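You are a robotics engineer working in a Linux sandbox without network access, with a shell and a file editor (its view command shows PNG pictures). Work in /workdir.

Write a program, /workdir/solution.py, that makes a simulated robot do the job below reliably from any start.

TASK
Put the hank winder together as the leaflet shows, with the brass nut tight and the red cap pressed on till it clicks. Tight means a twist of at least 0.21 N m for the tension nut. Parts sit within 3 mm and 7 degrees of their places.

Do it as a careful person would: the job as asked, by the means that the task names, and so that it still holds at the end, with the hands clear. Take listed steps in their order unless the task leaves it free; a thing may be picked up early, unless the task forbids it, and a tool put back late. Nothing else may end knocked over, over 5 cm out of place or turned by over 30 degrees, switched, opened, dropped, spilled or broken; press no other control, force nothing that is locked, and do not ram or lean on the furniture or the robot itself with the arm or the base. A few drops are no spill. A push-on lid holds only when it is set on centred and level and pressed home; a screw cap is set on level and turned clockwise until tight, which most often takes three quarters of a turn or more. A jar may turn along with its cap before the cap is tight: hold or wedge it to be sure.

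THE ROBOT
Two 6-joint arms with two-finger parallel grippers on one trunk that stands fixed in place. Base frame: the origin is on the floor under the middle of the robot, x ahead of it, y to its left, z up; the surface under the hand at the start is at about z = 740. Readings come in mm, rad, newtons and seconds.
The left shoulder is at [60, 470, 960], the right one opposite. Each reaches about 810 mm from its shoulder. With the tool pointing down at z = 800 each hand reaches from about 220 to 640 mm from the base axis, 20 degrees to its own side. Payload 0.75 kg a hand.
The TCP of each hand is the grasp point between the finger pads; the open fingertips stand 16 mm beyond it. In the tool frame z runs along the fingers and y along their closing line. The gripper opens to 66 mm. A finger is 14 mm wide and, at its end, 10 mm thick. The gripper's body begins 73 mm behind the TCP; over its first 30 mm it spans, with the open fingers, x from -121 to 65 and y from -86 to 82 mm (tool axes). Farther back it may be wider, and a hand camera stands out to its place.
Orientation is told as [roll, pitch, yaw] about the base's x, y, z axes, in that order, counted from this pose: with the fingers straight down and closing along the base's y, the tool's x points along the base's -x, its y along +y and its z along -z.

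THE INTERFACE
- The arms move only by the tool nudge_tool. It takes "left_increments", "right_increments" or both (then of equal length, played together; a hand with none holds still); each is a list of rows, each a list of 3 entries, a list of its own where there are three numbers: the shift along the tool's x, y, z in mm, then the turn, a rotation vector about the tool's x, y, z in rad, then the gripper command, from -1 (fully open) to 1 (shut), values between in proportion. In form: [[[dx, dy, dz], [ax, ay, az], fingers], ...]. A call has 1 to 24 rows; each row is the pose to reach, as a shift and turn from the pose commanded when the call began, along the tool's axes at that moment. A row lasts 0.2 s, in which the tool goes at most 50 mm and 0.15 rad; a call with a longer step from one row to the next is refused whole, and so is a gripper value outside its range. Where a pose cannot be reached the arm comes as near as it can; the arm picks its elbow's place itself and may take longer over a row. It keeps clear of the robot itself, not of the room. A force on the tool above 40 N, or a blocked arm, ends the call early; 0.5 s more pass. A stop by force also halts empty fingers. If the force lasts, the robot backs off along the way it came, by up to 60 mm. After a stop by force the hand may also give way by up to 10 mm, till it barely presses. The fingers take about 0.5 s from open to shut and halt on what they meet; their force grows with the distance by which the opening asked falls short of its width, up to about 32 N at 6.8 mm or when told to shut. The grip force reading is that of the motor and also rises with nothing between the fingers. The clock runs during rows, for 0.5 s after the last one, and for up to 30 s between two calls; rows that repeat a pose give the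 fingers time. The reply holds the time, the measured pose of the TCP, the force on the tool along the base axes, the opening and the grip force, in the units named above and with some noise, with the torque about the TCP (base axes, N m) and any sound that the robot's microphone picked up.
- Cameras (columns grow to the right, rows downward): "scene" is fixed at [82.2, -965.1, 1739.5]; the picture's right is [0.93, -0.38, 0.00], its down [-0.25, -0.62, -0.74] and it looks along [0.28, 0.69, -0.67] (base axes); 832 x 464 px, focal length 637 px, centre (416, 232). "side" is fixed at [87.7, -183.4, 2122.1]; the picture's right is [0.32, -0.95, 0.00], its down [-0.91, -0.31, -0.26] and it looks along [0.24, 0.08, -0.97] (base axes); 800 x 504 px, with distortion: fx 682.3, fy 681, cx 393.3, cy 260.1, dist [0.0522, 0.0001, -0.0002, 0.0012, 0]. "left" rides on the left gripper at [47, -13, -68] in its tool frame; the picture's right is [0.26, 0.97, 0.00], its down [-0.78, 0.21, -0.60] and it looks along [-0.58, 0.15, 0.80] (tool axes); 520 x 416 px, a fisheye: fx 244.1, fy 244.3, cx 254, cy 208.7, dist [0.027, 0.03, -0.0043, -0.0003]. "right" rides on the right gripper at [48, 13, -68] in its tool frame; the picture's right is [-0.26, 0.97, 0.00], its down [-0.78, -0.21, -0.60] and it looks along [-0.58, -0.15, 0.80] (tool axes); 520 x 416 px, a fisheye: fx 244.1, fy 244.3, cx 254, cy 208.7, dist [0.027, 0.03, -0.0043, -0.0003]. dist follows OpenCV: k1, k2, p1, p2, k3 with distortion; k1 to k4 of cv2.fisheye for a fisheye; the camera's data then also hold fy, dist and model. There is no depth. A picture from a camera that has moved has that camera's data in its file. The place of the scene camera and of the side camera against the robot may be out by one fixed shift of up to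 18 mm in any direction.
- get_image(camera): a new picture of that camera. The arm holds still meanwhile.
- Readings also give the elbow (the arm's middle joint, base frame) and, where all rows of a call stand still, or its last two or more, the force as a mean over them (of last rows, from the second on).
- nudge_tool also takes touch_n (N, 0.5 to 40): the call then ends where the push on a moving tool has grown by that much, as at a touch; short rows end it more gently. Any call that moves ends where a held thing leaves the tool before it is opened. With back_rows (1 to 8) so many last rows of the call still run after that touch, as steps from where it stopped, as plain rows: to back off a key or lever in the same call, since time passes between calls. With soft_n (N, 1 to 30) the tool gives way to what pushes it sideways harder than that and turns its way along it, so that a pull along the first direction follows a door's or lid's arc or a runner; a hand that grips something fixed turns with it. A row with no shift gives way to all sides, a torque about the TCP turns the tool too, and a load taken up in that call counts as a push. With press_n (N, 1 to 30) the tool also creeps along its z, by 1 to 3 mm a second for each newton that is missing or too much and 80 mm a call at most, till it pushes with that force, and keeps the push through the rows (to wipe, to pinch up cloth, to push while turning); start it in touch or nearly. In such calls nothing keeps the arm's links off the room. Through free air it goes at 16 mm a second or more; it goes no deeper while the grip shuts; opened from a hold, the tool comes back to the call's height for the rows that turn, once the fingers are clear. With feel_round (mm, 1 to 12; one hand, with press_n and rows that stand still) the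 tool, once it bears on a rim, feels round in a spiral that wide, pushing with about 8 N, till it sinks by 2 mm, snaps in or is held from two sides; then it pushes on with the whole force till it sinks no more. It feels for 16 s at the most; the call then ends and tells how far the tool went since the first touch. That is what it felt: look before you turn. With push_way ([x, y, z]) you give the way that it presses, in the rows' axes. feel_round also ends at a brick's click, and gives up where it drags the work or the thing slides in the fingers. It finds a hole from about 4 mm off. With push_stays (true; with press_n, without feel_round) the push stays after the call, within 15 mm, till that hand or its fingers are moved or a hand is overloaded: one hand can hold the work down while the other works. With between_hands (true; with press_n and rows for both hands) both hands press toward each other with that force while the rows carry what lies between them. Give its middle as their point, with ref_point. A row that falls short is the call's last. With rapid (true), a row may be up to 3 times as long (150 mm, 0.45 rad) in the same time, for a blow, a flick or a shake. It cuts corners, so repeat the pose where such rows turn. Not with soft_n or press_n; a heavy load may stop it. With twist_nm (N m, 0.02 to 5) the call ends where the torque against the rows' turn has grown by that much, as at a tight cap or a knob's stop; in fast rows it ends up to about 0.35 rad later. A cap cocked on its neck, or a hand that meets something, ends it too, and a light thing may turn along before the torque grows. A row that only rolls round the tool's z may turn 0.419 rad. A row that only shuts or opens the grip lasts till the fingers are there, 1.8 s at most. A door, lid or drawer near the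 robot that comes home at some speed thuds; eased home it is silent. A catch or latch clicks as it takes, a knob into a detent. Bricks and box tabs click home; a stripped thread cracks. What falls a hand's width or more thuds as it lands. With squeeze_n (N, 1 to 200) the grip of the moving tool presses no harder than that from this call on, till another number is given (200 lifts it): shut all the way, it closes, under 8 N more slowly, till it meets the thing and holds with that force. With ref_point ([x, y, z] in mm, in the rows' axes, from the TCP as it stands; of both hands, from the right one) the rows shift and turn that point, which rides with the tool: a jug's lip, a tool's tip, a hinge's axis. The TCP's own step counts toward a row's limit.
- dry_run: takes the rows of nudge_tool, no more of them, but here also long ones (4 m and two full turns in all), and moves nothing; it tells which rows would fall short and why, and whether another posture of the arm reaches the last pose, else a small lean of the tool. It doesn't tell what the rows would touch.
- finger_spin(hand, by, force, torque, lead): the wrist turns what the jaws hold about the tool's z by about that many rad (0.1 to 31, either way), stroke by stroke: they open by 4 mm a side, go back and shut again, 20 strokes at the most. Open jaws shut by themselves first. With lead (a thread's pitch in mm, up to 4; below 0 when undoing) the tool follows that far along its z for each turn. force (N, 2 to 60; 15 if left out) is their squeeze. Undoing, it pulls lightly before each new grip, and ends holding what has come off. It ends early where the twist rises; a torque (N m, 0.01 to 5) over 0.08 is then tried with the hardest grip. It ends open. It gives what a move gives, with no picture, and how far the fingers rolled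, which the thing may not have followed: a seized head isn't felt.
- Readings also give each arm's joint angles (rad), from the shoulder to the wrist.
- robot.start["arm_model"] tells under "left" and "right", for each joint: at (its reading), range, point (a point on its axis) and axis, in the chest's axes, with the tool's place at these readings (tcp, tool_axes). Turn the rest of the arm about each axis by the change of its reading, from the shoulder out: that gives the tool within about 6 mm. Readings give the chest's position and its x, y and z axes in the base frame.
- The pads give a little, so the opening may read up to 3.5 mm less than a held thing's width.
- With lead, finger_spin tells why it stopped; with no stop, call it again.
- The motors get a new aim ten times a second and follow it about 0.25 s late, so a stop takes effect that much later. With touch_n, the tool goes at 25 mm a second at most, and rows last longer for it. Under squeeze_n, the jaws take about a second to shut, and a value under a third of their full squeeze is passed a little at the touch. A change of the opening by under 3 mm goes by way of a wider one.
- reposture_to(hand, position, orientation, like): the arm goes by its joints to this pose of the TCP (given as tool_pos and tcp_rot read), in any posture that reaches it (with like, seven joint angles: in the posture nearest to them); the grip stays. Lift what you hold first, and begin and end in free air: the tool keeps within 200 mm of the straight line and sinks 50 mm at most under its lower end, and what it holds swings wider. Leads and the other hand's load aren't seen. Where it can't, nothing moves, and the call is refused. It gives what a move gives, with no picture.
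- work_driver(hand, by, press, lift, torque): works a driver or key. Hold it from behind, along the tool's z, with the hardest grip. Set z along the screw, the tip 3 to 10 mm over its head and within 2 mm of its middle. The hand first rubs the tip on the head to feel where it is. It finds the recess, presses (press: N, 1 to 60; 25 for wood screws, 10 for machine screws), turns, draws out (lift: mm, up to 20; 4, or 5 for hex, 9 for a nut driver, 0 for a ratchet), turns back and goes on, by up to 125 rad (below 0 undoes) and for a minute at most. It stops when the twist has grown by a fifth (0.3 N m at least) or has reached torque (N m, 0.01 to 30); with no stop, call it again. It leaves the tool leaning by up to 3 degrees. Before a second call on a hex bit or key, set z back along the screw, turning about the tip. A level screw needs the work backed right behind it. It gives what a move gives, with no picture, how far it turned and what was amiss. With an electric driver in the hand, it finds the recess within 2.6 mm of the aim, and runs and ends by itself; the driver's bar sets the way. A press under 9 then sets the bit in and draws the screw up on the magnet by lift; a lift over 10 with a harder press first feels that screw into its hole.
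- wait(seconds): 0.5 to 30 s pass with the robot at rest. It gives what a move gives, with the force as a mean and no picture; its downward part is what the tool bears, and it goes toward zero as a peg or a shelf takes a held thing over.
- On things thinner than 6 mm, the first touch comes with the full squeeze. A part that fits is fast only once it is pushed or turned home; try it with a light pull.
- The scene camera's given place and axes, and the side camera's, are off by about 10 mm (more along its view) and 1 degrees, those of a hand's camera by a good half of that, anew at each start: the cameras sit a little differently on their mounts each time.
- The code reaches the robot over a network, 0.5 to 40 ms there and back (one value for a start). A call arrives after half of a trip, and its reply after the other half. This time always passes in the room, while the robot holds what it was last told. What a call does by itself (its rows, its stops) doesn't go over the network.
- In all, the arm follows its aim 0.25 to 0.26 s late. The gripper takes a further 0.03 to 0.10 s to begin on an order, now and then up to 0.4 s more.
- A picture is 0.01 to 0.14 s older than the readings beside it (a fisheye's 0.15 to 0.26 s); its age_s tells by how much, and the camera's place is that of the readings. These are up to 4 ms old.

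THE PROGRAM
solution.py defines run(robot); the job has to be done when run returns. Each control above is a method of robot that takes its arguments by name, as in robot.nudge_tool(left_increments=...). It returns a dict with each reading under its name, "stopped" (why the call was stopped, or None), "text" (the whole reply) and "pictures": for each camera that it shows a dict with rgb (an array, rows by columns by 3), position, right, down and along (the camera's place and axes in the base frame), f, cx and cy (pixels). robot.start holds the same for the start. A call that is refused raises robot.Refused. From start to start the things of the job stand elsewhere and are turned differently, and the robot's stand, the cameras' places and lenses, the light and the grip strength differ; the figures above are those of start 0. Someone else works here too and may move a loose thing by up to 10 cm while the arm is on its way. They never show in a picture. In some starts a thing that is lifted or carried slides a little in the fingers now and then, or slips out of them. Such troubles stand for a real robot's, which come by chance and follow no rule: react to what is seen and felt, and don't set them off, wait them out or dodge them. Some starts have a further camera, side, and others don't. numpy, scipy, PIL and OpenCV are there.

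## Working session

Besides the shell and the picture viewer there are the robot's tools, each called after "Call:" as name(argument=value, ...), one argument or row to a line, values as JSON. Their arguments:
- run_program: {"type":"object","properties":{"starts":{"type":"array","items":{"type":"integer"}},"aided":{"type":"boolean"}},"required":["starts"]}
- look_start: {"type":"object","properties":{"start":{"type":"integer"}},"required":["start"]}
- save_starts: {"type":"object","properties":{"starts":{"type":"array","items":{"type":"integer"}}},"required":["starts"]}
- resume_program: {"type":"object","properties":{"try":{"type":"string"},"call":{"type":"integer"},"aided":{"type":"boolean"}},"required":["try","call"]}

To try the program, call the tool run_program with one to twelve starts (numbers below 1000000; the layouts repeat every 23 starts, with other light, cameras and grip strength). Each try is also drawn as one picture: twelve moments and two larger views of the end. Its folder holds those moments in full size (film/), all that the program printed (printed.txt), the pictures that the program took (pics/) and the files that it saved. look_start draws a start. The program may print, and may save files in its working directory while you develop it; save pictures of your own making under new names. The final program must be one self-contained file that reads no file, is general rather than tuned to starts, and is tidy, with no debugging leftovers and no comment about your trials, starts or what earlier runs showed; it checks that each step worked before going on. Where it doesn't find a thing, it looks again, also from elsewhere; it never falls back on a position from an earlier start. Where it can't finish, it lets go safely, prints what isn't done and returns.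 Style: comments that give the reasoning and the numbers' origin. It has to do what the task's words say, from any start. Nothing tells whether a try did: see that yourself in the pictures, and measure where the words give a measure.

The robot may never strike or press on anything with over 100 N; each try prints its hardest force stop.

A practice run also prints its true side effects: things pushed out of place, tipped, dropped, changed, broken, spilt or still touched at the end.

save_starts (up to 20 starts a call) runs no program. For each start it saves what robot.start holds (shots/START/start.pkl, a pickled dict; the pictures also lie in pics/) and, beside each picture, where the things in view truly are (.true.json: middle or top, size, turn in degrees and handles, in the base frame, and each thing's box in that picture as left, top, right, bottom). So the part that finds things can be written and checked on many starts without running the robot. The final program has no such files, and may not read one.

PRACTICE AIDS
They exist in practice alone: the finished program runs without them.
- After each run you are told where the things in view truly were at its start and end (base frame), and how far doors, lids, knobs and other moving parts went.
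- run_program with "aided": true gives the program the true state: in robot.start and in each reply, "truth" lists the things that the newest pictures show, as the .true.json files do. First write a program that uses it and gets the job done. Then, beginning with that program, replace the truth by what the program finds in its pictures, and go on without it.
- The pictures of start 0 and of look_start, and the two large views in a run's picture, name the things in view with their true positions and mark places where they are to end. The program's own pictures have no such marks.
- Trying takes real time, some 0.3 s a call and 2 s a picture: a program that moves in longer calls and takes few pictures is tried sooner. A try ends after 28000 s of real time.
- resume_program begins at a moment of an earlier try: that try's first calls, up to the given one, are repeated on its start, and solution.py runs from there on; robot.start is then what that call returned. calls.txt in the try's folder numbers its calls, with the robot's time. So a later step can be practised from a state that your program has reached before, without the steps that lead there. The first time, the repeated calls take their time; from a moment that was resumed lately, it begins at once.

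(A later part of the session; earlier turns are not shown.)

View /workdir/v/m.png

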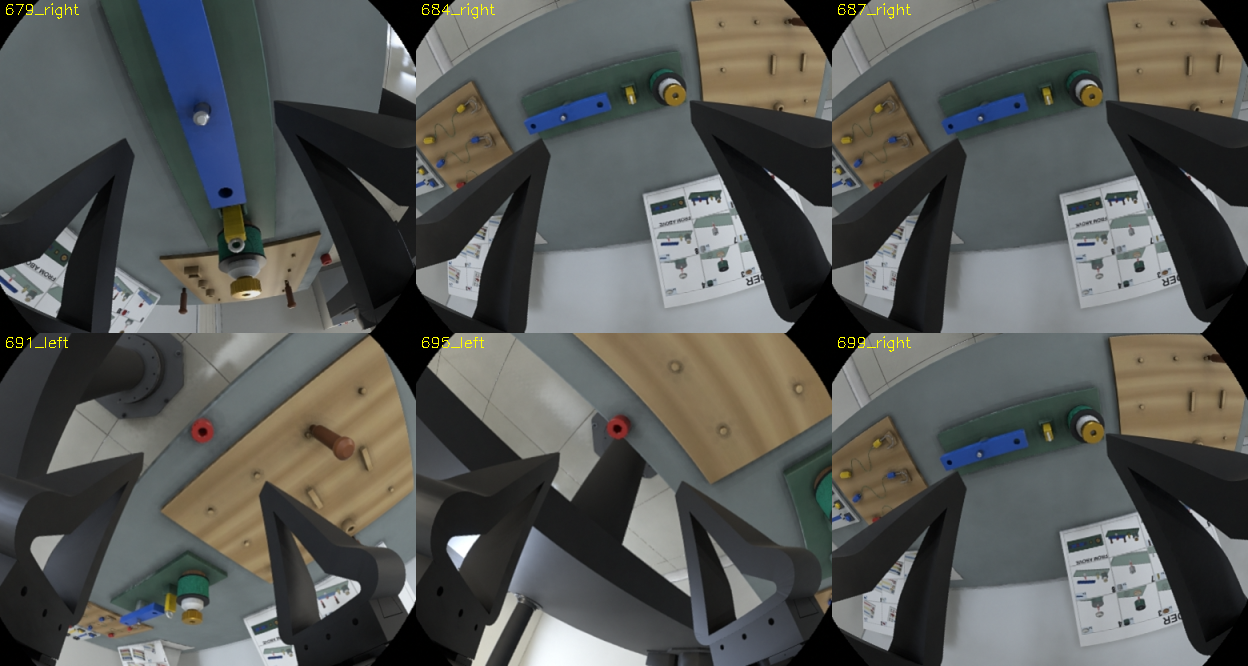

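```bash
cd /workdir && sed -n 125,325p src/b_camera.py
```

```text
    def balance(self):
        """Take the table as white. A camera's cast is constant, its exposure is not."""
        uv = grid(np.arange(4, self.raw.shape[1], 4), np.arange(4, self.raw.shape[0], 4))
        rays = self.rays(uv)
        spot = self.eye + rays * ((TABLE - self.eye[2]) / np.minimum(rays[:, 2:], -1e-3))
        # Only the middle of the table, in front of both arms, is sure to be neither floor nor wall.
        uv = uv[self.clear(uv) & (abs(spot[:, 0] - 465) < 175) & (abs(spot[:, 1] + 130) < 350)]
        rgb = sum(sample(self.raw, uv + step) + 1.0 for step in grid((-1, 1), (-1, 1))) / 4
        rgb = rgb[rgb.mean(-1) > 30]
        casts = self.hand.casts
        guess = np.median(casts, 0) if casts else rgb_of((-0.08, 0))  # the table is a slightly cold grey
        grey = (abs(colour_of(rgb / guess)[:, :2]).max(-1) < (0.1 if casts else 0.17)) & (rgb.mean(-1) < 190)
        if grey.sum() > 500:
            casts.append(np.median(rgb[grey] / rgb[grey].mean(-1, keepdims=True), 0))
        cast = np.median(casts, 0) if casts else guess
        colours = colour_of(rgb / cast)
        levels = np.concatenate([colours[norm(colours[:, :2] - c[:2]) < 0.09, 2] - c[2]
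                                 for c in (TABLE_COLOUR, WOOD, GREEN)])
        self.white = cast * (np.exp(np.median(levels)) if len(levels) > 50 else 110)


# ------------------------------------------------------------------------------------------------ calibration
# The readings are a few mm and degrees off. Per arm, 15 numbers explain that to about 0.2 mm: six joint offsets,
# a shift of the arm's foot and the camera's pose on its mount. They are fitted together with the places (x, y, yaw)
# of the board and the base to the outlines of these two plates in all pictures.

class Plate:
    """A flat box whose outline is its bottom edge on the side near the camera and its top edge on the far side."""

    def __init__(self, slot, size, bottom, top, colour, hollows):
        """hollows: x, y, height of the rim and radius of whatever a part's foot may be hidden in."""
        self.slots, self.half, self.hollows = slice(slot, slot + 3), np.array(size) / 2, np.array(hollows, float)
        self.bottom, self.top, self.colour = bottom, top, colour

    def pose(self, state):
        x, y, yaw = state[self.slots]
        return pose(yaw * Z, (x, y, 0))

    def outline(self, eye):
        """Points and tangents in the plate's frame, and which of them are bottom edges."""
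        rows = []
        for axis, sign in ((0, 1), (0, -1), (1, 1), (1, -1)):
            out = sign * (X, Y)[axis]
            tangent, near = np.cross(Z, out), dot(eye, out) > self.half[axis]
            middle = out * self.half[axis] + Z * (self.bottom if near else self.top)
            reach = self.half[1 - axis] - 5
            rows += [np.r_[middle + s * tangent, tangent, near] for s in np.arange(-reach, reach + 1, 6)]
        rows = np.array(rows)
        return rows[:, :3], rows[:, 3:6], rows[:, 6] > 0

    def find_edges(self, view, state, reach):
        """Where this plate's colour gives way to the table's, within reach (px) of where it is expected."""
        T = self.pose(state)
        points, tangents, near = self.outline(apply(inv(T), view.eye))
        uv, normals = view.normals(apply(T, points), rotate(T, tangents))
        seen = view.clear(uv)
        if seen.sum() < 5:
            return None
        points, near, uv, normals = points[seen], near[seen], uv[seen], normals[seen]
        offsets = np.arange(-reach - 5, reach + 5.1, 0.5)
        rgb = view.profiles(uv, normals, offsets, 2).astype(np.float32)
        colours, level = colour_of(rgb), rgb.mean(-1)
        spread = 0.3 * np.sum(self.colour[:2] ** 2)
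        plate = cv2.blur(np.exp(-norm(colours[..., :2] - self.colour[:2]) ** 2 / spread) * (level > 0.25), (5, 1))
        table = cv2.blur(np.exp(-norm(colours[..., :2]) ** 2 / spread) * (level > 0.45) * (level < 1.5), (5, 1))
        match, offsets = plate[:, :-14] * table[:, 14:], offsets[7:-7]
        # The share of the plate's colour in each pixel; the contact shadow along a bottom edge is divided out.
        weights = rgb_of(self.colour) - 1
        share = rgb @ weights / (weights @ weights) / np.where(near[:, None], level, level[:, [level.shape[1] // 2]])
        slope = -cv2.GaussianBlur(np.gradient(share, 0.5, axis=1), (0, 0), 1.5, sigmaY=1e-3)[:, 7:-7]
        best = (match * np.clip(slope, 0, 0.3) * np.exp(-0.5 * (offsets / reach) ** 2)).argmax(1)
        best, fraction = peak(slope, best)
        rows = np.arange(len(uv))
        good = (match[rows, best] > 0.3) & (slope[rows, best] > 0.08)
        found = uv + normals * (offsets[best] + 0.5 * fraction)[:, None]
        return (points[good], found[good], normals[good]) if good.sum() >= 5 else None


def peak(values, index):
    """Climb each row of values from index to the next maximum; give its index and the sub-sample fraction."""
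    def value(k):
        return np.take_along_axis(values, (index + k)[..., None], -1)[..., 0]

    for _ in range(2):
        index = np.clip(index, 2, values.shape[-1] - 3)
        index = index + (value(1) > value(0)) - (value(-1) > value(0))
    curvature = np.minimum(value(-1) - 2 * value(0) + value(1), -1e-6)
    return index, np.clip(0.5 * (value(-1) - value(1)) / curvature, -1, 1)


# The board has the line guide's holder and two cups for pegs; the base has a socket, and later the arm's two holes.
BOARD = Plate(30, (280, 340), 743.0, 749.0, WOOD, [(90, -125, 766, 16), (90, -50, 763, 9), (90, 20, 763, 9)])
BASE = Plate(33, (99.3, 309.3), 745.0, 753.3, GREEN, [(0, 52, 775, 16), (0, 0, 797, 11), (0, -130, 797, 11)])


class Calibration:
    ARM_SPREAD = np.r_[np.array([0.6, 0.6, 0.6, 2.5, 1.5, 2.5]) * DEG, 4, 4, 2, [6] * 3, [0.5 * DEG] * 3]
    PLATE_SPREAD = np.array([60, 60, 0.15])
    # What the model leaves unexplained in any one picture; it caps the weight of that picture.
    VIEW_NOISE = np.diag(np.r_[[0.25] * 3, [0.05 * DEG] * 3] ** 2)

    def __init__(self):
        self.state = np.zeros(36)
        self.prior = self.state.copy(), np.diag(np.r_[self.ARM_SPREAD, self.ARM_SPREAD, self.PLATE_SPREAD,
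                                                      self.PLATE_SPREAD] ** -2.0)
        self.information = self.prior[1]
        self.views = []

    def find_plates(self, view):
        """First guess at both plates: the best fitting green and wooden rectangles in a top view of the table."""
        step, best = 4, {}
        xs, ys = np.arange(150, 850, step), np.arange(-800, 700, step)
        for plate in (BASE, BOARD):
            best[plate] = (0.45, None)
            for yaw in np.arange(-15, 16, 5) * DEG:
                spots = apply(about(Z, yaw), grid(xs, ys, [plate.top])).reshape(len(xs), len(ys), 3)
                uv = view.project(spots)
                colours = view.colour(uv)
                match = (norm(colours[..., :2] - plate.colour[:2]) < 0.13) & (colours[..., 2] > -0.9)
                match = (match & view.inside(uv)).astype(np.float32)
                inner, outer = (tuple(int(n) for n in (2 * plate.half[::-1] + rim) / step) for rim in (0, 40))
                within, around = (cv2.boxFilter(match, -1, size, normalize=False) for size in (inner, outer))
                score = (2 * within - around) / np.prod(inner)
                if plate is BOARD:  # this kit's board lies beside the base, to its left; another kit lies to its right
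                    score[abs(spots[..., 1] - best[BASE][1][1] - 360) > 150] = 0
                if score.max() > best[plate][0]:
                    best[plate] = (score.max(), np.r_[spots.reshape(-1, 3)[score.argmax(), :2], yaw])
            if best[plate][1] is None:
                return
        for plate, (_, place) in best.items():
            self.state[plate.slots] = self.prior[0][plate.slots] = place
            self.loosen(plate, 15)

    def terms(self, view, plate, state):
        """A picture's edge residuals, their slopes by the camera's pose, and that pose's slopes by the state."""
        points, found, normals = view.edges[plate]
        T = plate.pose(state)
        points = apply(T, points)
        uv = view.project(points)
        slopes = view.gradients(points, uv, normals)
        units = np.hypot(1, norm(slopes))  # px when far, mm when near: there the plates' rounded edges limit it
        by_camera = -np.hstack([slopes, np.cross(points - view.eye, slopes)]) / units[:, None]
        axes = np.array([link[:3, :3] @ axis for link, axis in zip(view.links, JOINT_AXES)])
        by_arm = np.zeros((6, 15))
        by_arm[:, :6] = np.hstack([np.cross(axes, view.eye - place_of(view.links[:6])), axes]).T
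        by_arm[:3, 6:9] = np.eye(3)
        by_arm[:3, 9:12] = by_arm[3:, 12:] = view.tool[:3, :3]
        by_state = np.zeros((6, len(state)))
        by_state[:, view.hand.slots] = by_arm
        swing = np.cross(Z, view.eye - place_of(T))
        by_state[:, plate.slots] = -np.array([[*X, 0, 0, 0], [*Y, 0, 0, 0], [*swing, *Z]]).T
        return dot(uv - found, normals) / units, by_camera, by_state

    def adjust(self, views, state, prior, scale, rounds):
        """Gauss-Newton steps; residuals beyond scale count less and less."""
        for _ in range(rounds):
            information, slope = prior[1].copy(), prior[1] @ (state - prior[0])
            for view in views:
                view.locate(state)
                for plate in view.edges:
                    residuals, by_camera, by_state = self.terms(view, plate, state)
                    doubt = (1 + (residuals / scale) ** 2) ** (1 if scale > 4 else 2)
                    weighted = by_camera.T * 0.3 / (scale ** 2 * doubt)
                    cap = by_state.T @ inv(np.eye(6) + weighted @ by_camera @ self.VIEW_NOISE)
                    information += cap @ weighted @ by_camera @ by_state
                    slope += cap @ weighted @ residuals
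            state = state - np.linalg.solve(information, slope)
        for view in views:
            view.locate(state)
        return state, information

    def add(self, view, reach, plates=(BOARD, BASE)):
        """Lock a picture onto the plates, searching ever more narrowly from reach (px), and refit.

        view.edges is left with the plates that it has locked on.
        """
        state = self.state
        for width, scale in ((45, 12), (30, 6), (16, 3), (8, 1.5), (4, 0.7), (3, 0.6)):
            if width <= reach:
                found = {plate: plate.find_edges(view, state, width) for plate in plates}
                view.edges = {plate: edges for plate, edges in found.items() if edges}
                state, information = self.adjust([view], state, (self.state, self.information), scale, 3)
        locked = [plate for plate in view.edges if np.sum(abs(self.terms(view, plate, state)[0]) < 0.6)
                  > max(12, 0.5 * len(view.edges[plate][0]))]
        if len(locked) == len(view.edges):
            self.state, self.information = state, information
        else:
            view.locate()
            self.add(view, reach, locked)

    def refine(self, view):
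        """Fit anew to all pictures so far, which undoes early guesses. Only while the plates are still untouched."""
        if view.edges:
            self.views.append(view)
            self.state, self.information = self.adjust(self.views, self.state, self.prior, 0.7, 2)

    def loosen(self, plate, shift):
        """The plates lie loose on the table: allow that one has slid by about shift since it was last seen."""
        spread = np.zeros(len(self.state))
        spread[plate.slots] = shift, shift, shift / 200
        self.information = inv(inv(self.information) + np.diag(spread ** 2))
```

```bash
cd /workdir && wc -l src/* && cat src/b_camera.py
```

```text
   180 src/a_geometry.py
   325 src/b_camera.py
   325 src/c_parts.py
   229 src/d_hand.py
   292 src/e_room.py
   257 src/f_plan.py
   192 src/g_worker.py
   536 src/h_task.py
  2336 total
# ------------------------------------------------------------------------------------------------ pictures
# A colour is (ln R/G, ln G/B, ln brightness), all against the table's, so neither the light nor a camera's cast
# or exposure changes it.

TABLE_COLOUR, WOOD, GREEN = np.array([[0, 0, 0], [0.22, 0.30, 0.0], [-0.20, 0.13, -0.42]])


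def colour_of(rgb):
    logs = np.log(np.maximum(rgb, 0.02))
    return np.stack([logs[..., 0] - logs[..., 1], logs[..., 1] - logs[..., 2],
                     np.log(np.maximum(rgb.mean(-1), 0.02))], -1)


def rgb_of(colour):
    rgb = np.exp([colour[0], 0, -colour[1]])
    return rgb / rgb.mean()


def sample(image, uv):
    """The image at pixel positions of any shape, interpolated."""
    count = uv.size // 2
    rows = np.resize(uv.astype(np.float32), (count // 1024 + 1, 1024, 2))  # cv2.remap takes no very long rows
    values = cv2.remap(image, rows, None, cv2.INTER_LINEAR, borderMode=cv2.BORDER_REPLICATE)
    return values.reshape((-1,) + image.shape[2:])[:count].reshape(uv.shape[:-1] + image.shape[2:])


class View:
    """One hand camera picture, with the joint angles and the opening it was taken at."""

    LENS_RIM = 268  # px from the centre; the fisheye's picture is black beyond

    def __init__(self, hand, picture):
        self.hand, self.q, self.width, self.raw = hand, hand.q, hand.width, picture["rgb"]
        self.focal = np.array([picture["f"], picture["fy"]])
        self.centre = np.array([picture["cx"], picture["cy"]])
        self.dist = np.r_[picture["dist"][::-1], 1]
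        camera = frame(np.asarray(picture["right"]), picture["along"], picture["position"])
        self.read_mount = inv(forward(hand.side, self.q)) @ camera
        self.white = np.full(3, 110.0)
        self.shaded = hand.load is not None  # between the fingers a part gets little light
        self.edges = {}
        self.locate()

    def locate(self, state=None):
        """Set the camera's pose on the tool and in the room from the calibration."""
        error = (self.hand.calibration.state if state is None else state)[self.hand.slots]
        self.mount = pose(error[12:], place_of(self.read_mount) + error[9:12]) @ at(-place_of(self.read_mount))
        self.mount = self.mount @ self.read_mount
        self.links = at(error[6:9]) @ np.array(np.broadcast_arrays(*chain(self.hand.side, self.q + error[:6])))
        self.tool = self.links[-1]
        self.camera = self.tool @ self.mount
        self.eye = place_of(self.camera)
        self.mask = None

    def project(self, points):
        local = (points - self.eye) @ self.camera[:3, :3]
        radius = np.hypot(local[..., 0], local[..., 1]) + 1e-9
        theta = np.arctan2(radius, local[..., 2])
        stretch = theta * np.polyval(self.dist, theta ** 2) / radius
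        return local[..., :2] * stretch[..., None] * self.focal + self.centre

    def rays(self, uv):
        xy = (uv - self.centre) / self.focal
        radius = theta = norm(xy) + 1e-9
        for _ in range(5):
            theta = radius / np.polyval(self.dist, theta ** 2)
        local = np.concatenate([xy * (np.sin(theta) / radius)[..., None], np.cos(theta)[..., None]], -1)
        return rotate(self.camera, local)

    def inside(self, uv):
        size = np.array(self.raw.shape[1::-1])
        return np.all((uv > 3) & (uv < size - 4), -1) & (norm(uv - self.centre) < self.LENS_RIM)

    def clear(self, uv, fingers=True):
        """Which pixels are in the picture and not on the gripper. fingers: for each pixel, which of the two count."""
        if self.mask is None:
            masks = np.zeros((2, *self.raw.shape[:2]), np.uint8)
            for side, mask in zip((1, -1), masks):
                rings = self.project(apply(self.tool, finger(FINGER_LOOK, side, self.width, 8)))
                for pair in zip(rings, rings[1:]):
                    cv2.fillConvexPoly(mask, cv2.convexHull(np.vstack(pair).round().astype(np.int32)), 255)
            self.mask = cv2.dilate(np.dstack(masks), np.ones((7, 7), np.uint8))
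        above_rail = uv[..., 1] < len(self.raw) - 44
        return self.inside(uv) & above_rail & ~((sample(self.mask, uv) > 0) & fingers).any(-1)

    def shows(self, points):
        """Which points are in the picture, not behind the fingers and not down in a cup or a socket."""
        # A line of sight that stays between the jaws passes in front of the fingers.
        outward = np.maximum(dot(points - place_of(self.tool), self.tool[:3, 1])[..., None] * (1, -1),
                             self.mount[1, 3] * np.array([1, -1]))
        shown = self.clear(self.project(points), outward > self.width / 2 + 2)
        for plate in (BOARD, BASE):
            hollows = apply(plate.pose(self.hand.calibration.state), plate.hollows[:, :3])
            for (x, y, top), radius in zip(hollows, plate.hollows[:, 3]):
                shown &= (points[..., 2] > top) | (np.hypot(points[..., 0] - x, points[..., 1] - y) > radius)
        return shown

    def fixes(self, plate):
        """Whether it has locked on a side and an end of the plate; the sides alone leave its place along them open."""
        ends = abs(self.edges[plate][0][:, 1]) > plate.half[1] - 1 if plate in self.edges else np.zeros(0, bool)
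        return min(ends.sum(), (~ends).sum()) >= 4

    def rgb(self, uv):
        return (sample(self.raw, uv) + np.float32(1)) / self.white.astype(np.float32)

    def colour(self, uv):
        return colour_of(self.rgb(uv))

    def normals(self, points, tangents):
        """Pixel positions of edge points and the edges' normals there, to the right of the tangents."""
        uv = self.project(points)
        along = unit(self.project(points + 0.5 * tangents) - uv)
        return uv, np.stack([-along[..., 1], along[..., 0]], -1)

    def gradients(self, points, uv, normals):
        """Pixels that each point moves along its normal for each mm that it moves along x, y and z."""
        return np.stack([dot(self.project(points + 0.1 * axis) - uv, normals) / 0.1 for axis in (X, Y, Z)], -1)

    def profiles(self, uv, normals, offsets, breadth=1):
        """RGB across edges, averaged over a few pixels along them against the grain."""
        across = uv[..., None, :] + normals[..., None, :] * offsets[:, None]
        along = np.stack([-normals[..., 1], normals[..., 0]], -1)[..., None, :]
        return sum(self.rgb(across + k * along) for k in range(-breadth, breadth + 1)) / (2 * breadth + 1)

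    def balance(self):
        """Take the table as white. A camera's cast is constant, its exposure is not."""
        uv = grid(np.arange(4, self.raw.shape[1], 4), np.arange(4, self.raw.shape[0], 4))
        rays = self.rays(uv)
        spot = self.eye + rays * ((TABLE - self.eye[2]) / np.minimum(rays[:, 2:], -1e-3))
        # Only the middle of the table, in front of both arms, is sure to be neither floor nor wall.
        uv = uv[self.clear(uv) & (abs(spot[:, 0] - 465) < 175) & (abs(spot[:, 1] + 130) < 350)]
        rgb = sum(sample(self.raw, uv + step) + 1.0 for step in grid((-1, 1), (-1, 1))) / 4
        rgb = rgb[rgb.mean(-1) > 30]
        casts = self.hand.casts
        guess = np.median(casts, 0) if casts else rgb_of((-0.08, 0))  # the table is a slightly cold grey
        grey = (abs(colour_of(rgb / guess)[:, :2]).max(-1) < (0.1 if casts else 0.17)) & (rgb.mean(-1) < 190)
        if grey.sum() > 500:
            casts.append(np.median(rgb[grey] / rgb[grey].mean(-1, keepdims=True), 0))
        cast = np.median(casts, 0) if casts else guess
        colours = colour_of(rgb / cast)
        levels = np.concatenate([colours[norm(colours[:, :2] - c[:2]) < 0.09, 2] - c[2]
                                 for c in (TABLE_COLOUR, WOOD, GREEN)])
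        self.white = cast * (np.exp(np.median(levels)) if len(levels) > 50 else 110)


# ------------------------------------------------------------------------------------------------ calibration
# The readings are a few mm and degrees off. Per arm, 15 numbers explain that to about 0.2 mm: six joint offsets,
# a shift of the arm's foot and the camera's pose on its mount. They are fitted together with the places (x, y, yaw)
# of the board and the base to the outlines of these two plates in all pictures.

class Plate:
    """A flat box whose outline is its bottom edge on the side near the camera and its top edge on the far side."""

    def __init__(self, slot, size, bottom, top, colour, hollows):
        """hollows: x, y, height of the rim and radius of whatever a part's foot may be hidden in."""
        self.slots, self.half, self.hollows = slice(slot, slot + 3), np.array(size) / 2, np.array(hollows, float)
        self.bottom, self.top, self.colour = bottom, top, colour

    def pose(self, state):
        x, y, yaw = state[self.slots]
        return pose(yaw * Z, (x, y, 0))

    def outline(self, eye):
        """Points and tangents in the plate's frame, and which of them are bottom edges."""
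        rows = []
        for axis, sign in ((0, 1), (0, -1), (1, 1), (1, -1)):
            out = sign * (X, Y)[axis]
            tangent, near = np.cross(Z, out), dot(eye, out) > self.half[axis]
            middle = out * self.half[axis] + Z * (self.bottom if near else self.top)
            reach = self.half[1 - axis] - 5
            rows += [np.r_[middle + s * tangent, tangent, near] for s in np.arange(-reach, reach + 1, 6)]
        rows = np.array(rows)
        return rows[:, :3], rows[:, 3:6], rows[:, 6] > 0

    def find_edges(self, view, state, reach):
        """Where this plate's colour gives way to the table's, within reach (px) of where it is expected."""
        T = self.pose(state)
        points, tangents, near = self.outline(apply(inv(T), view.eye))
        uv, normals = view.normals(apply(T, points), rotate(T, tangents))
        seen = view.clear(uv)
        if seen.sum() < 5:
            return None
        points, near, uv, normals = points[seen], near[seen], uv[seen], normals[seen]
        offsets = np.arange(-reach - 5, reach + 5.1, 0.5)
        rgb = view.profiles(uv, normals, offsets, 2).astype(np.float32)
        colours, level = colour_of(rgb), rgb.mean(-1)
        spread = 0.3 * np.sum(self.colour[:2] ** 2)
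        plate = cv2.blur(np.exp(-norm(colours[..., :2] - self.colour[:2]) ** 2 / spread) * (level > 0.25), (5, 1))
        table = cv2.blur(np.exp(-norm(colours[..., :2]) ** 2 / spread) * (level > 0.45) * (level < 1.5), (5, 1))
        match, offsets = plate[:, :-14] * table[:, 14:], offsets[7:-7]
        # The share of the plate's colour in each pixel; the contact shadow along a bottom edge is divided out.
        weights = rgb_of(self.colour) - 1
        share = rgb @ weights / (weights @ weights) / np.where(near[:, None], level, level[:, [level.shape[1] // 2]])
        slope = -cv2.GaussianBlur(np.gradient(share, 0.5, axis=1), (0, 0), 1.5, sigmaY=1e-3)[:, 7:-7]
        best = (match * np.clip(slope, 0, 0.3) * np.exp(-0.5 * (offsets / reach) ** 2)).argmax(1)
        best, fraction = peak(slope, best)
        rows = np.arange(len(uv))
        good = (match[rows, best] > 0.3) & (slope[rows, best] > 0.08)
        found = uv + normals * (offsets[best] + 0.5 * fraction)[:, None]
        return (points[good], found[good], normals[good]) if good.sum() >= 5 else None


def peak(values, index):
    """Climb each row of values from index to the next maximum; give its index and the sub-sample fraction."""
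    def value(k):
        return np.take_along_axis(values, (index + k)[..., None], -1)[..., 0]

    for _ in range(2):
        index = np.clip(index, 2, values.shape[-1] - 3)
        index = index + (value(1) > value(0)) - (value(-1) > value(0))
    curvature = np.minimum(value(-1) - 2 * value(0) + value(1), -1e-6)
    return index, np.clip(0.5 * (value(-1) - value(1)) / curvature, -1, 1)


# The board has the line guide's holder and two cups for pegs; the base has a socket, and later the arm's two holes.
BOARD = Plate(30, (280, 340), 743.0, 749.0, WOOD, [(90, -125, 766, 16), (90, -50, 763, 9), (90, 20, 763, 9)])
BASE = Plate(33, (99.3, 309.3), 745.0, 753.3, GREEN, [(0, 52, 775, 16), (0, 0, 797, 11), (0, -130, 797, 11)])


class Calibration:
    ARM_SPREAD = np.r_[np.array([0.6, 0.6, 0.6, 2.5, 1.5, 2.5]) * DEG, 4, 4, 2, [6] * 3, [0.5 * DEG] * 3]
    PLATE_SPREAD = np.array([60, 60, 0.15])
    # What the model leaves unexplained in any one picture; it caps the weight of that picture.
    VIEW_NOISE = np.diag(np.r_[[0.25] * 3, [0.05 * DEG] * 3] ** 2)

    def __init__(self):
        self.state = np.zeros(36)
        self.prior = self.state.copy(), np.diag(np.r_[self.ARM_SPREAD, self.ARM_SPREAD, self.PLATE_SPREAD,
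                                                      self.PLATE_SPREAD] ** -2.0)
        self.information = self.prior[1]
        self.views = []

    def find_plates(self, view):
        """First guess at both plates: the best fitting green and wooden rectangles in a top view of the table."""
        step, best = 4, {}
        xs, ys = np.arange(150, 850, step), np.arange(-800, 700, step)
        for plate in (BASE, BOARD):
            best[plate] = (0.45, None)
            for yaw in np.arange(-15, 16, 5) * DEG:
                spots = apply(about(Z, yaw), grid(xs, ys, [plate.top])).reshape(len(xs), len(ys), 3)
                uv = view.project(spots)
                colours = view.colour(uv)
                match = (norm(colours[..., :2] - plate.colour[:2]) < 0.13) & (colours[..., 2] > -0.9)
                match = (match & view.inside(uv)).astype(np.float32)
                inner, outer = (tuple(int(n) for n in (2 * plate.half[::-1] + rim) / step) for rim in (0, 40))
                within, around = (cv2.boxFilter(match, -1, size, normalize=False) for size in (inner, outer))
                score = (2 * within - around) / np.prod(inner)
                if plate is BOARD:  # this kit's board lies beside the base, to its left; another kit lies to its right
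                    score[abs(spots[..., 1] - best[BASE][1][1] - 360) > 150] = 0
                if score.max() > best[plate][0]:
                    best[plate] = (score.max(), np.r_[spots.reshape(-1, 3)[score.argmax(), :2], yaw])
            if best[plate][1] is None:
                return
        for plate, (_, place) in best.items():
            self.state[plate.slots] = self.prior[0][plate.slots] = place
            self.loosen(plate, 15)

    def terms(self, view, plate, state):
        """A picture's edge residuals, their slopes by the camera's pose, and that pose's slopes by the state."""
        points, found, normals = view.edges[plate]
        T = plate.pose(state)
        points = apply(T, points)
        uv = view.project(points)
        slopes = view.gradients(points, uv, normals)
        units = np.hypot(1, norm(slopes))  # px when far, mm when near: there the plates' rounded edges limit it
        by_camera = -np.hstack([slopes, np.cross(points - view.eye, slopes)]) / units[:, None]
        axes = np.array([link[:3, :3] @ axis for link, axis in zip(view.links, JOINT_AXES)])
        by_arm = np.zeros((6, 15))
        by_arm[:, :6] = np.hstack([np.cross(axes, view.eye - place_of(view.links[:6])), axes]).T
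        by_arm[:3, 6:9] = np.eye(3)
        by_arm[:3, 9:12] = by_arm[3:, 12:] = view.tool[:3, :3]
        by_state = np.zeros((6, len(state)))
        by_state[:, view.hand.slots] = by_arm
        swing = np.cross(Z, view.eye - place_of(T))
        by_state[:, plate.slots] = -np.array([[*X, 0, 0, 0], [*Y, 0, 0, 0], [*swing, *Z]]).T
        return dot(uv - found, normals) / units, by_camera, by_state

    def adjust(self, views, state, prior, scale, rounds):
        """Gauss-Newton steps; residuals beyond scale count less and less."""
        for _ in range(rounds):
            information, slope = prior[1].copy(), prior[1] @ (state - prior[0])
            for view in views:
                view.locate(state)
                for plate in view.edges:
                    residuals, by_camera, by_state = self.terms(view, plate, state)
                    doubt = (1 + (residuals / scale) ** 2) ** (1 if scale > 4 else 2)
                    weighted = by_camera.T * 0.3 / (scale ** 2 * doubt)
                    cap = by_state.T @ inv(np.eye(6) + weighted @ by_camera @ self.VIEW_NOISE)
                    information += cap @ weighted @ by_camera @ by_state
                    slope += cap @ weighted @ residuals
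            state = state - np.linalg.solve(information, slope)
        for view in views:
            view.locate(state)
        return state, information

    def add(self, view, reach, plates=(BOARD, BASE)):
        """Lock a picture onto the plates, searching ever more narrowly from reach (px), and refit.

        view.edges is left with the plates that it has locked on.
        """
        state = self.state
        for width, scale in ((45, 12), (30, 6), (16, 3), (8, 1.5), (4, 0.7), (3, 0.6)):
            if width <= reach:
                found = {plate: plate.find_edges(view, state, width) for plate in plates}
                view.edges = {plate: edges for plate, edges in found.items() if edges}
                state, information = self.adjust([view], state, (self.state, self.information), scale, 3)
        locked = [plate for plate in view.edges if np.sum(abs(self.terms(view, plate, state)[0]) < 0.6)
                  > max(12, 0.5 * len(view.edges[plate][0]))]
        if len(locked) == len(view.edges):
            self.state, self.information = state, information
        else:
            view.locate()
            self.add(view, reach, locked)

    def refine(self, view):
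        """Fit anew to all pictures so far, which undoes early guesses. Only while the plates are still untouched."""
        if view.edges:
            self.views.append(view)
            self.state, self.information = self.adjust(self.views, self.state, self.prior, 0.7, 2)

    def loosen(self, plate, shift):
        """The plates lie loose on the table: allow that one has slid by about shift since it was last seen."""
        spread = np.zeros(len(self.state))
        spread[plate.slots] = shift, shift, shift / 200
        self.information = inv(inv(self.information) + np.diag(spread ** 2))
```

```bash
cd /workdir && cat t58.py && cat build.py && ls runs | tail -50
```

```text
from mc import *
import json,glob
run=sys.argv[1]; ref=sys.argv[2]
L=pickle.load(open(f'runs/{ref}/log.pkl','rb'))[0]; mounts={d['side']:d['read_mount'] for d in L}; del L
fs=[f for f in sorted(glob.glob(f'runs/{run}/pics/*.json')) if not f.split('/')[-1].startswith('000')]
cal=Calibration(); hs={s:FakeHand(s,cal) for s in SHOULDER}
def view(f):
    d=json.load(open(f)); h=hs[f[:-5].split('_')[-1]]; d['rgb']=cv2.imread(f[:-4]+'png')[...,::-1].copy()
    h.q=inverse(h.side,frame(np.asarray(d['right']),d['along'],d['position'])@inv(mounts[h.side])); h.width=66
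    v=View(h,d); v.balance(); return v
job=Assembler.__new__(Assembler); job.calibration=cal; job.room=room=Room(cal); job.hands=[hs['right'],hs['left']]; job.right,job.left=job.hands
V=[view(fs[0])]; cal.find_plates(V[0]); cal.add(V[0],45); cal.refine(V[0])
for f in fs[1:19]:
    v=view(f); cal.add(v,45); cal.refine(v); V.append(v)
for v in V: v.locate()
room.leaflet=find_leaflet(V); room.near_edge,room.left_edge=find_table(V,place_of(room.board)); room.map_fixtures()
print(cal.state[30:],room.leaflet,room.near_edge,room.left_edge)
room.find(room.parts,V)
for p in room.parts: print(p.shape.name,p.pose is not None and (p.middle,axis_of(p.pose)))
for h in job.hands: h.q=np.array([0,-.47,2.1,0,1.5,0])
for p in room.parts[:7]:
    p.pose=job.seat_of(p).pose; p.fitted=True; job.nut_tight=room.parts[3].fitted
cap=job.part(CAP); pl=job.planner(cap); print(why(job,cap),show(pl.plan(),CAP),[(s.round().tolist(),round(c,1)) for s,c in pl.free_spots((),True)])
import sys,glob
# build.py [extra.py]: concatenates src/*.py (+ an experiment that overrides run) into solution.py; lib.py is the plain one
parts=[open(f).read().strip('\n') for f in sorted(glob.glob('/workdir/src/*.py'))]
core='\n\n\n'.join(parts)+'\n'
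open('/workdir/lib.py','w').write(core)
open('/workdir/solution.py','w').write(core+''.join('\n\n'+open(f).read() for f in sys.argv[1:]))
026_start122
027_start124
027_start125
027_start129
027_start132
027_start134
027_start135
027_start136
027_start137
027_start140
027_start143
027_start144
027_start159
028_start1012
028_start1013
028_start1014
028_start1015
028_start1016
028_start1017
028_start1018
028_start1019
028_start1020
028_start1021
028_start1022
028_start1023
029_start1024
029_start1025
029_start1026
029_start1027
029_start1028
029_start1029
029_start1030
029_start1031
029_start1032
029_start1033
029_start1034
029_start1049
030_start129
031_start1014
031_start1015
031_start1016
031_start1018
031_start1021
031_start1025
031_start1028
031_start1029
031_start1031
031_start1033
031_start1049
031_start129
```

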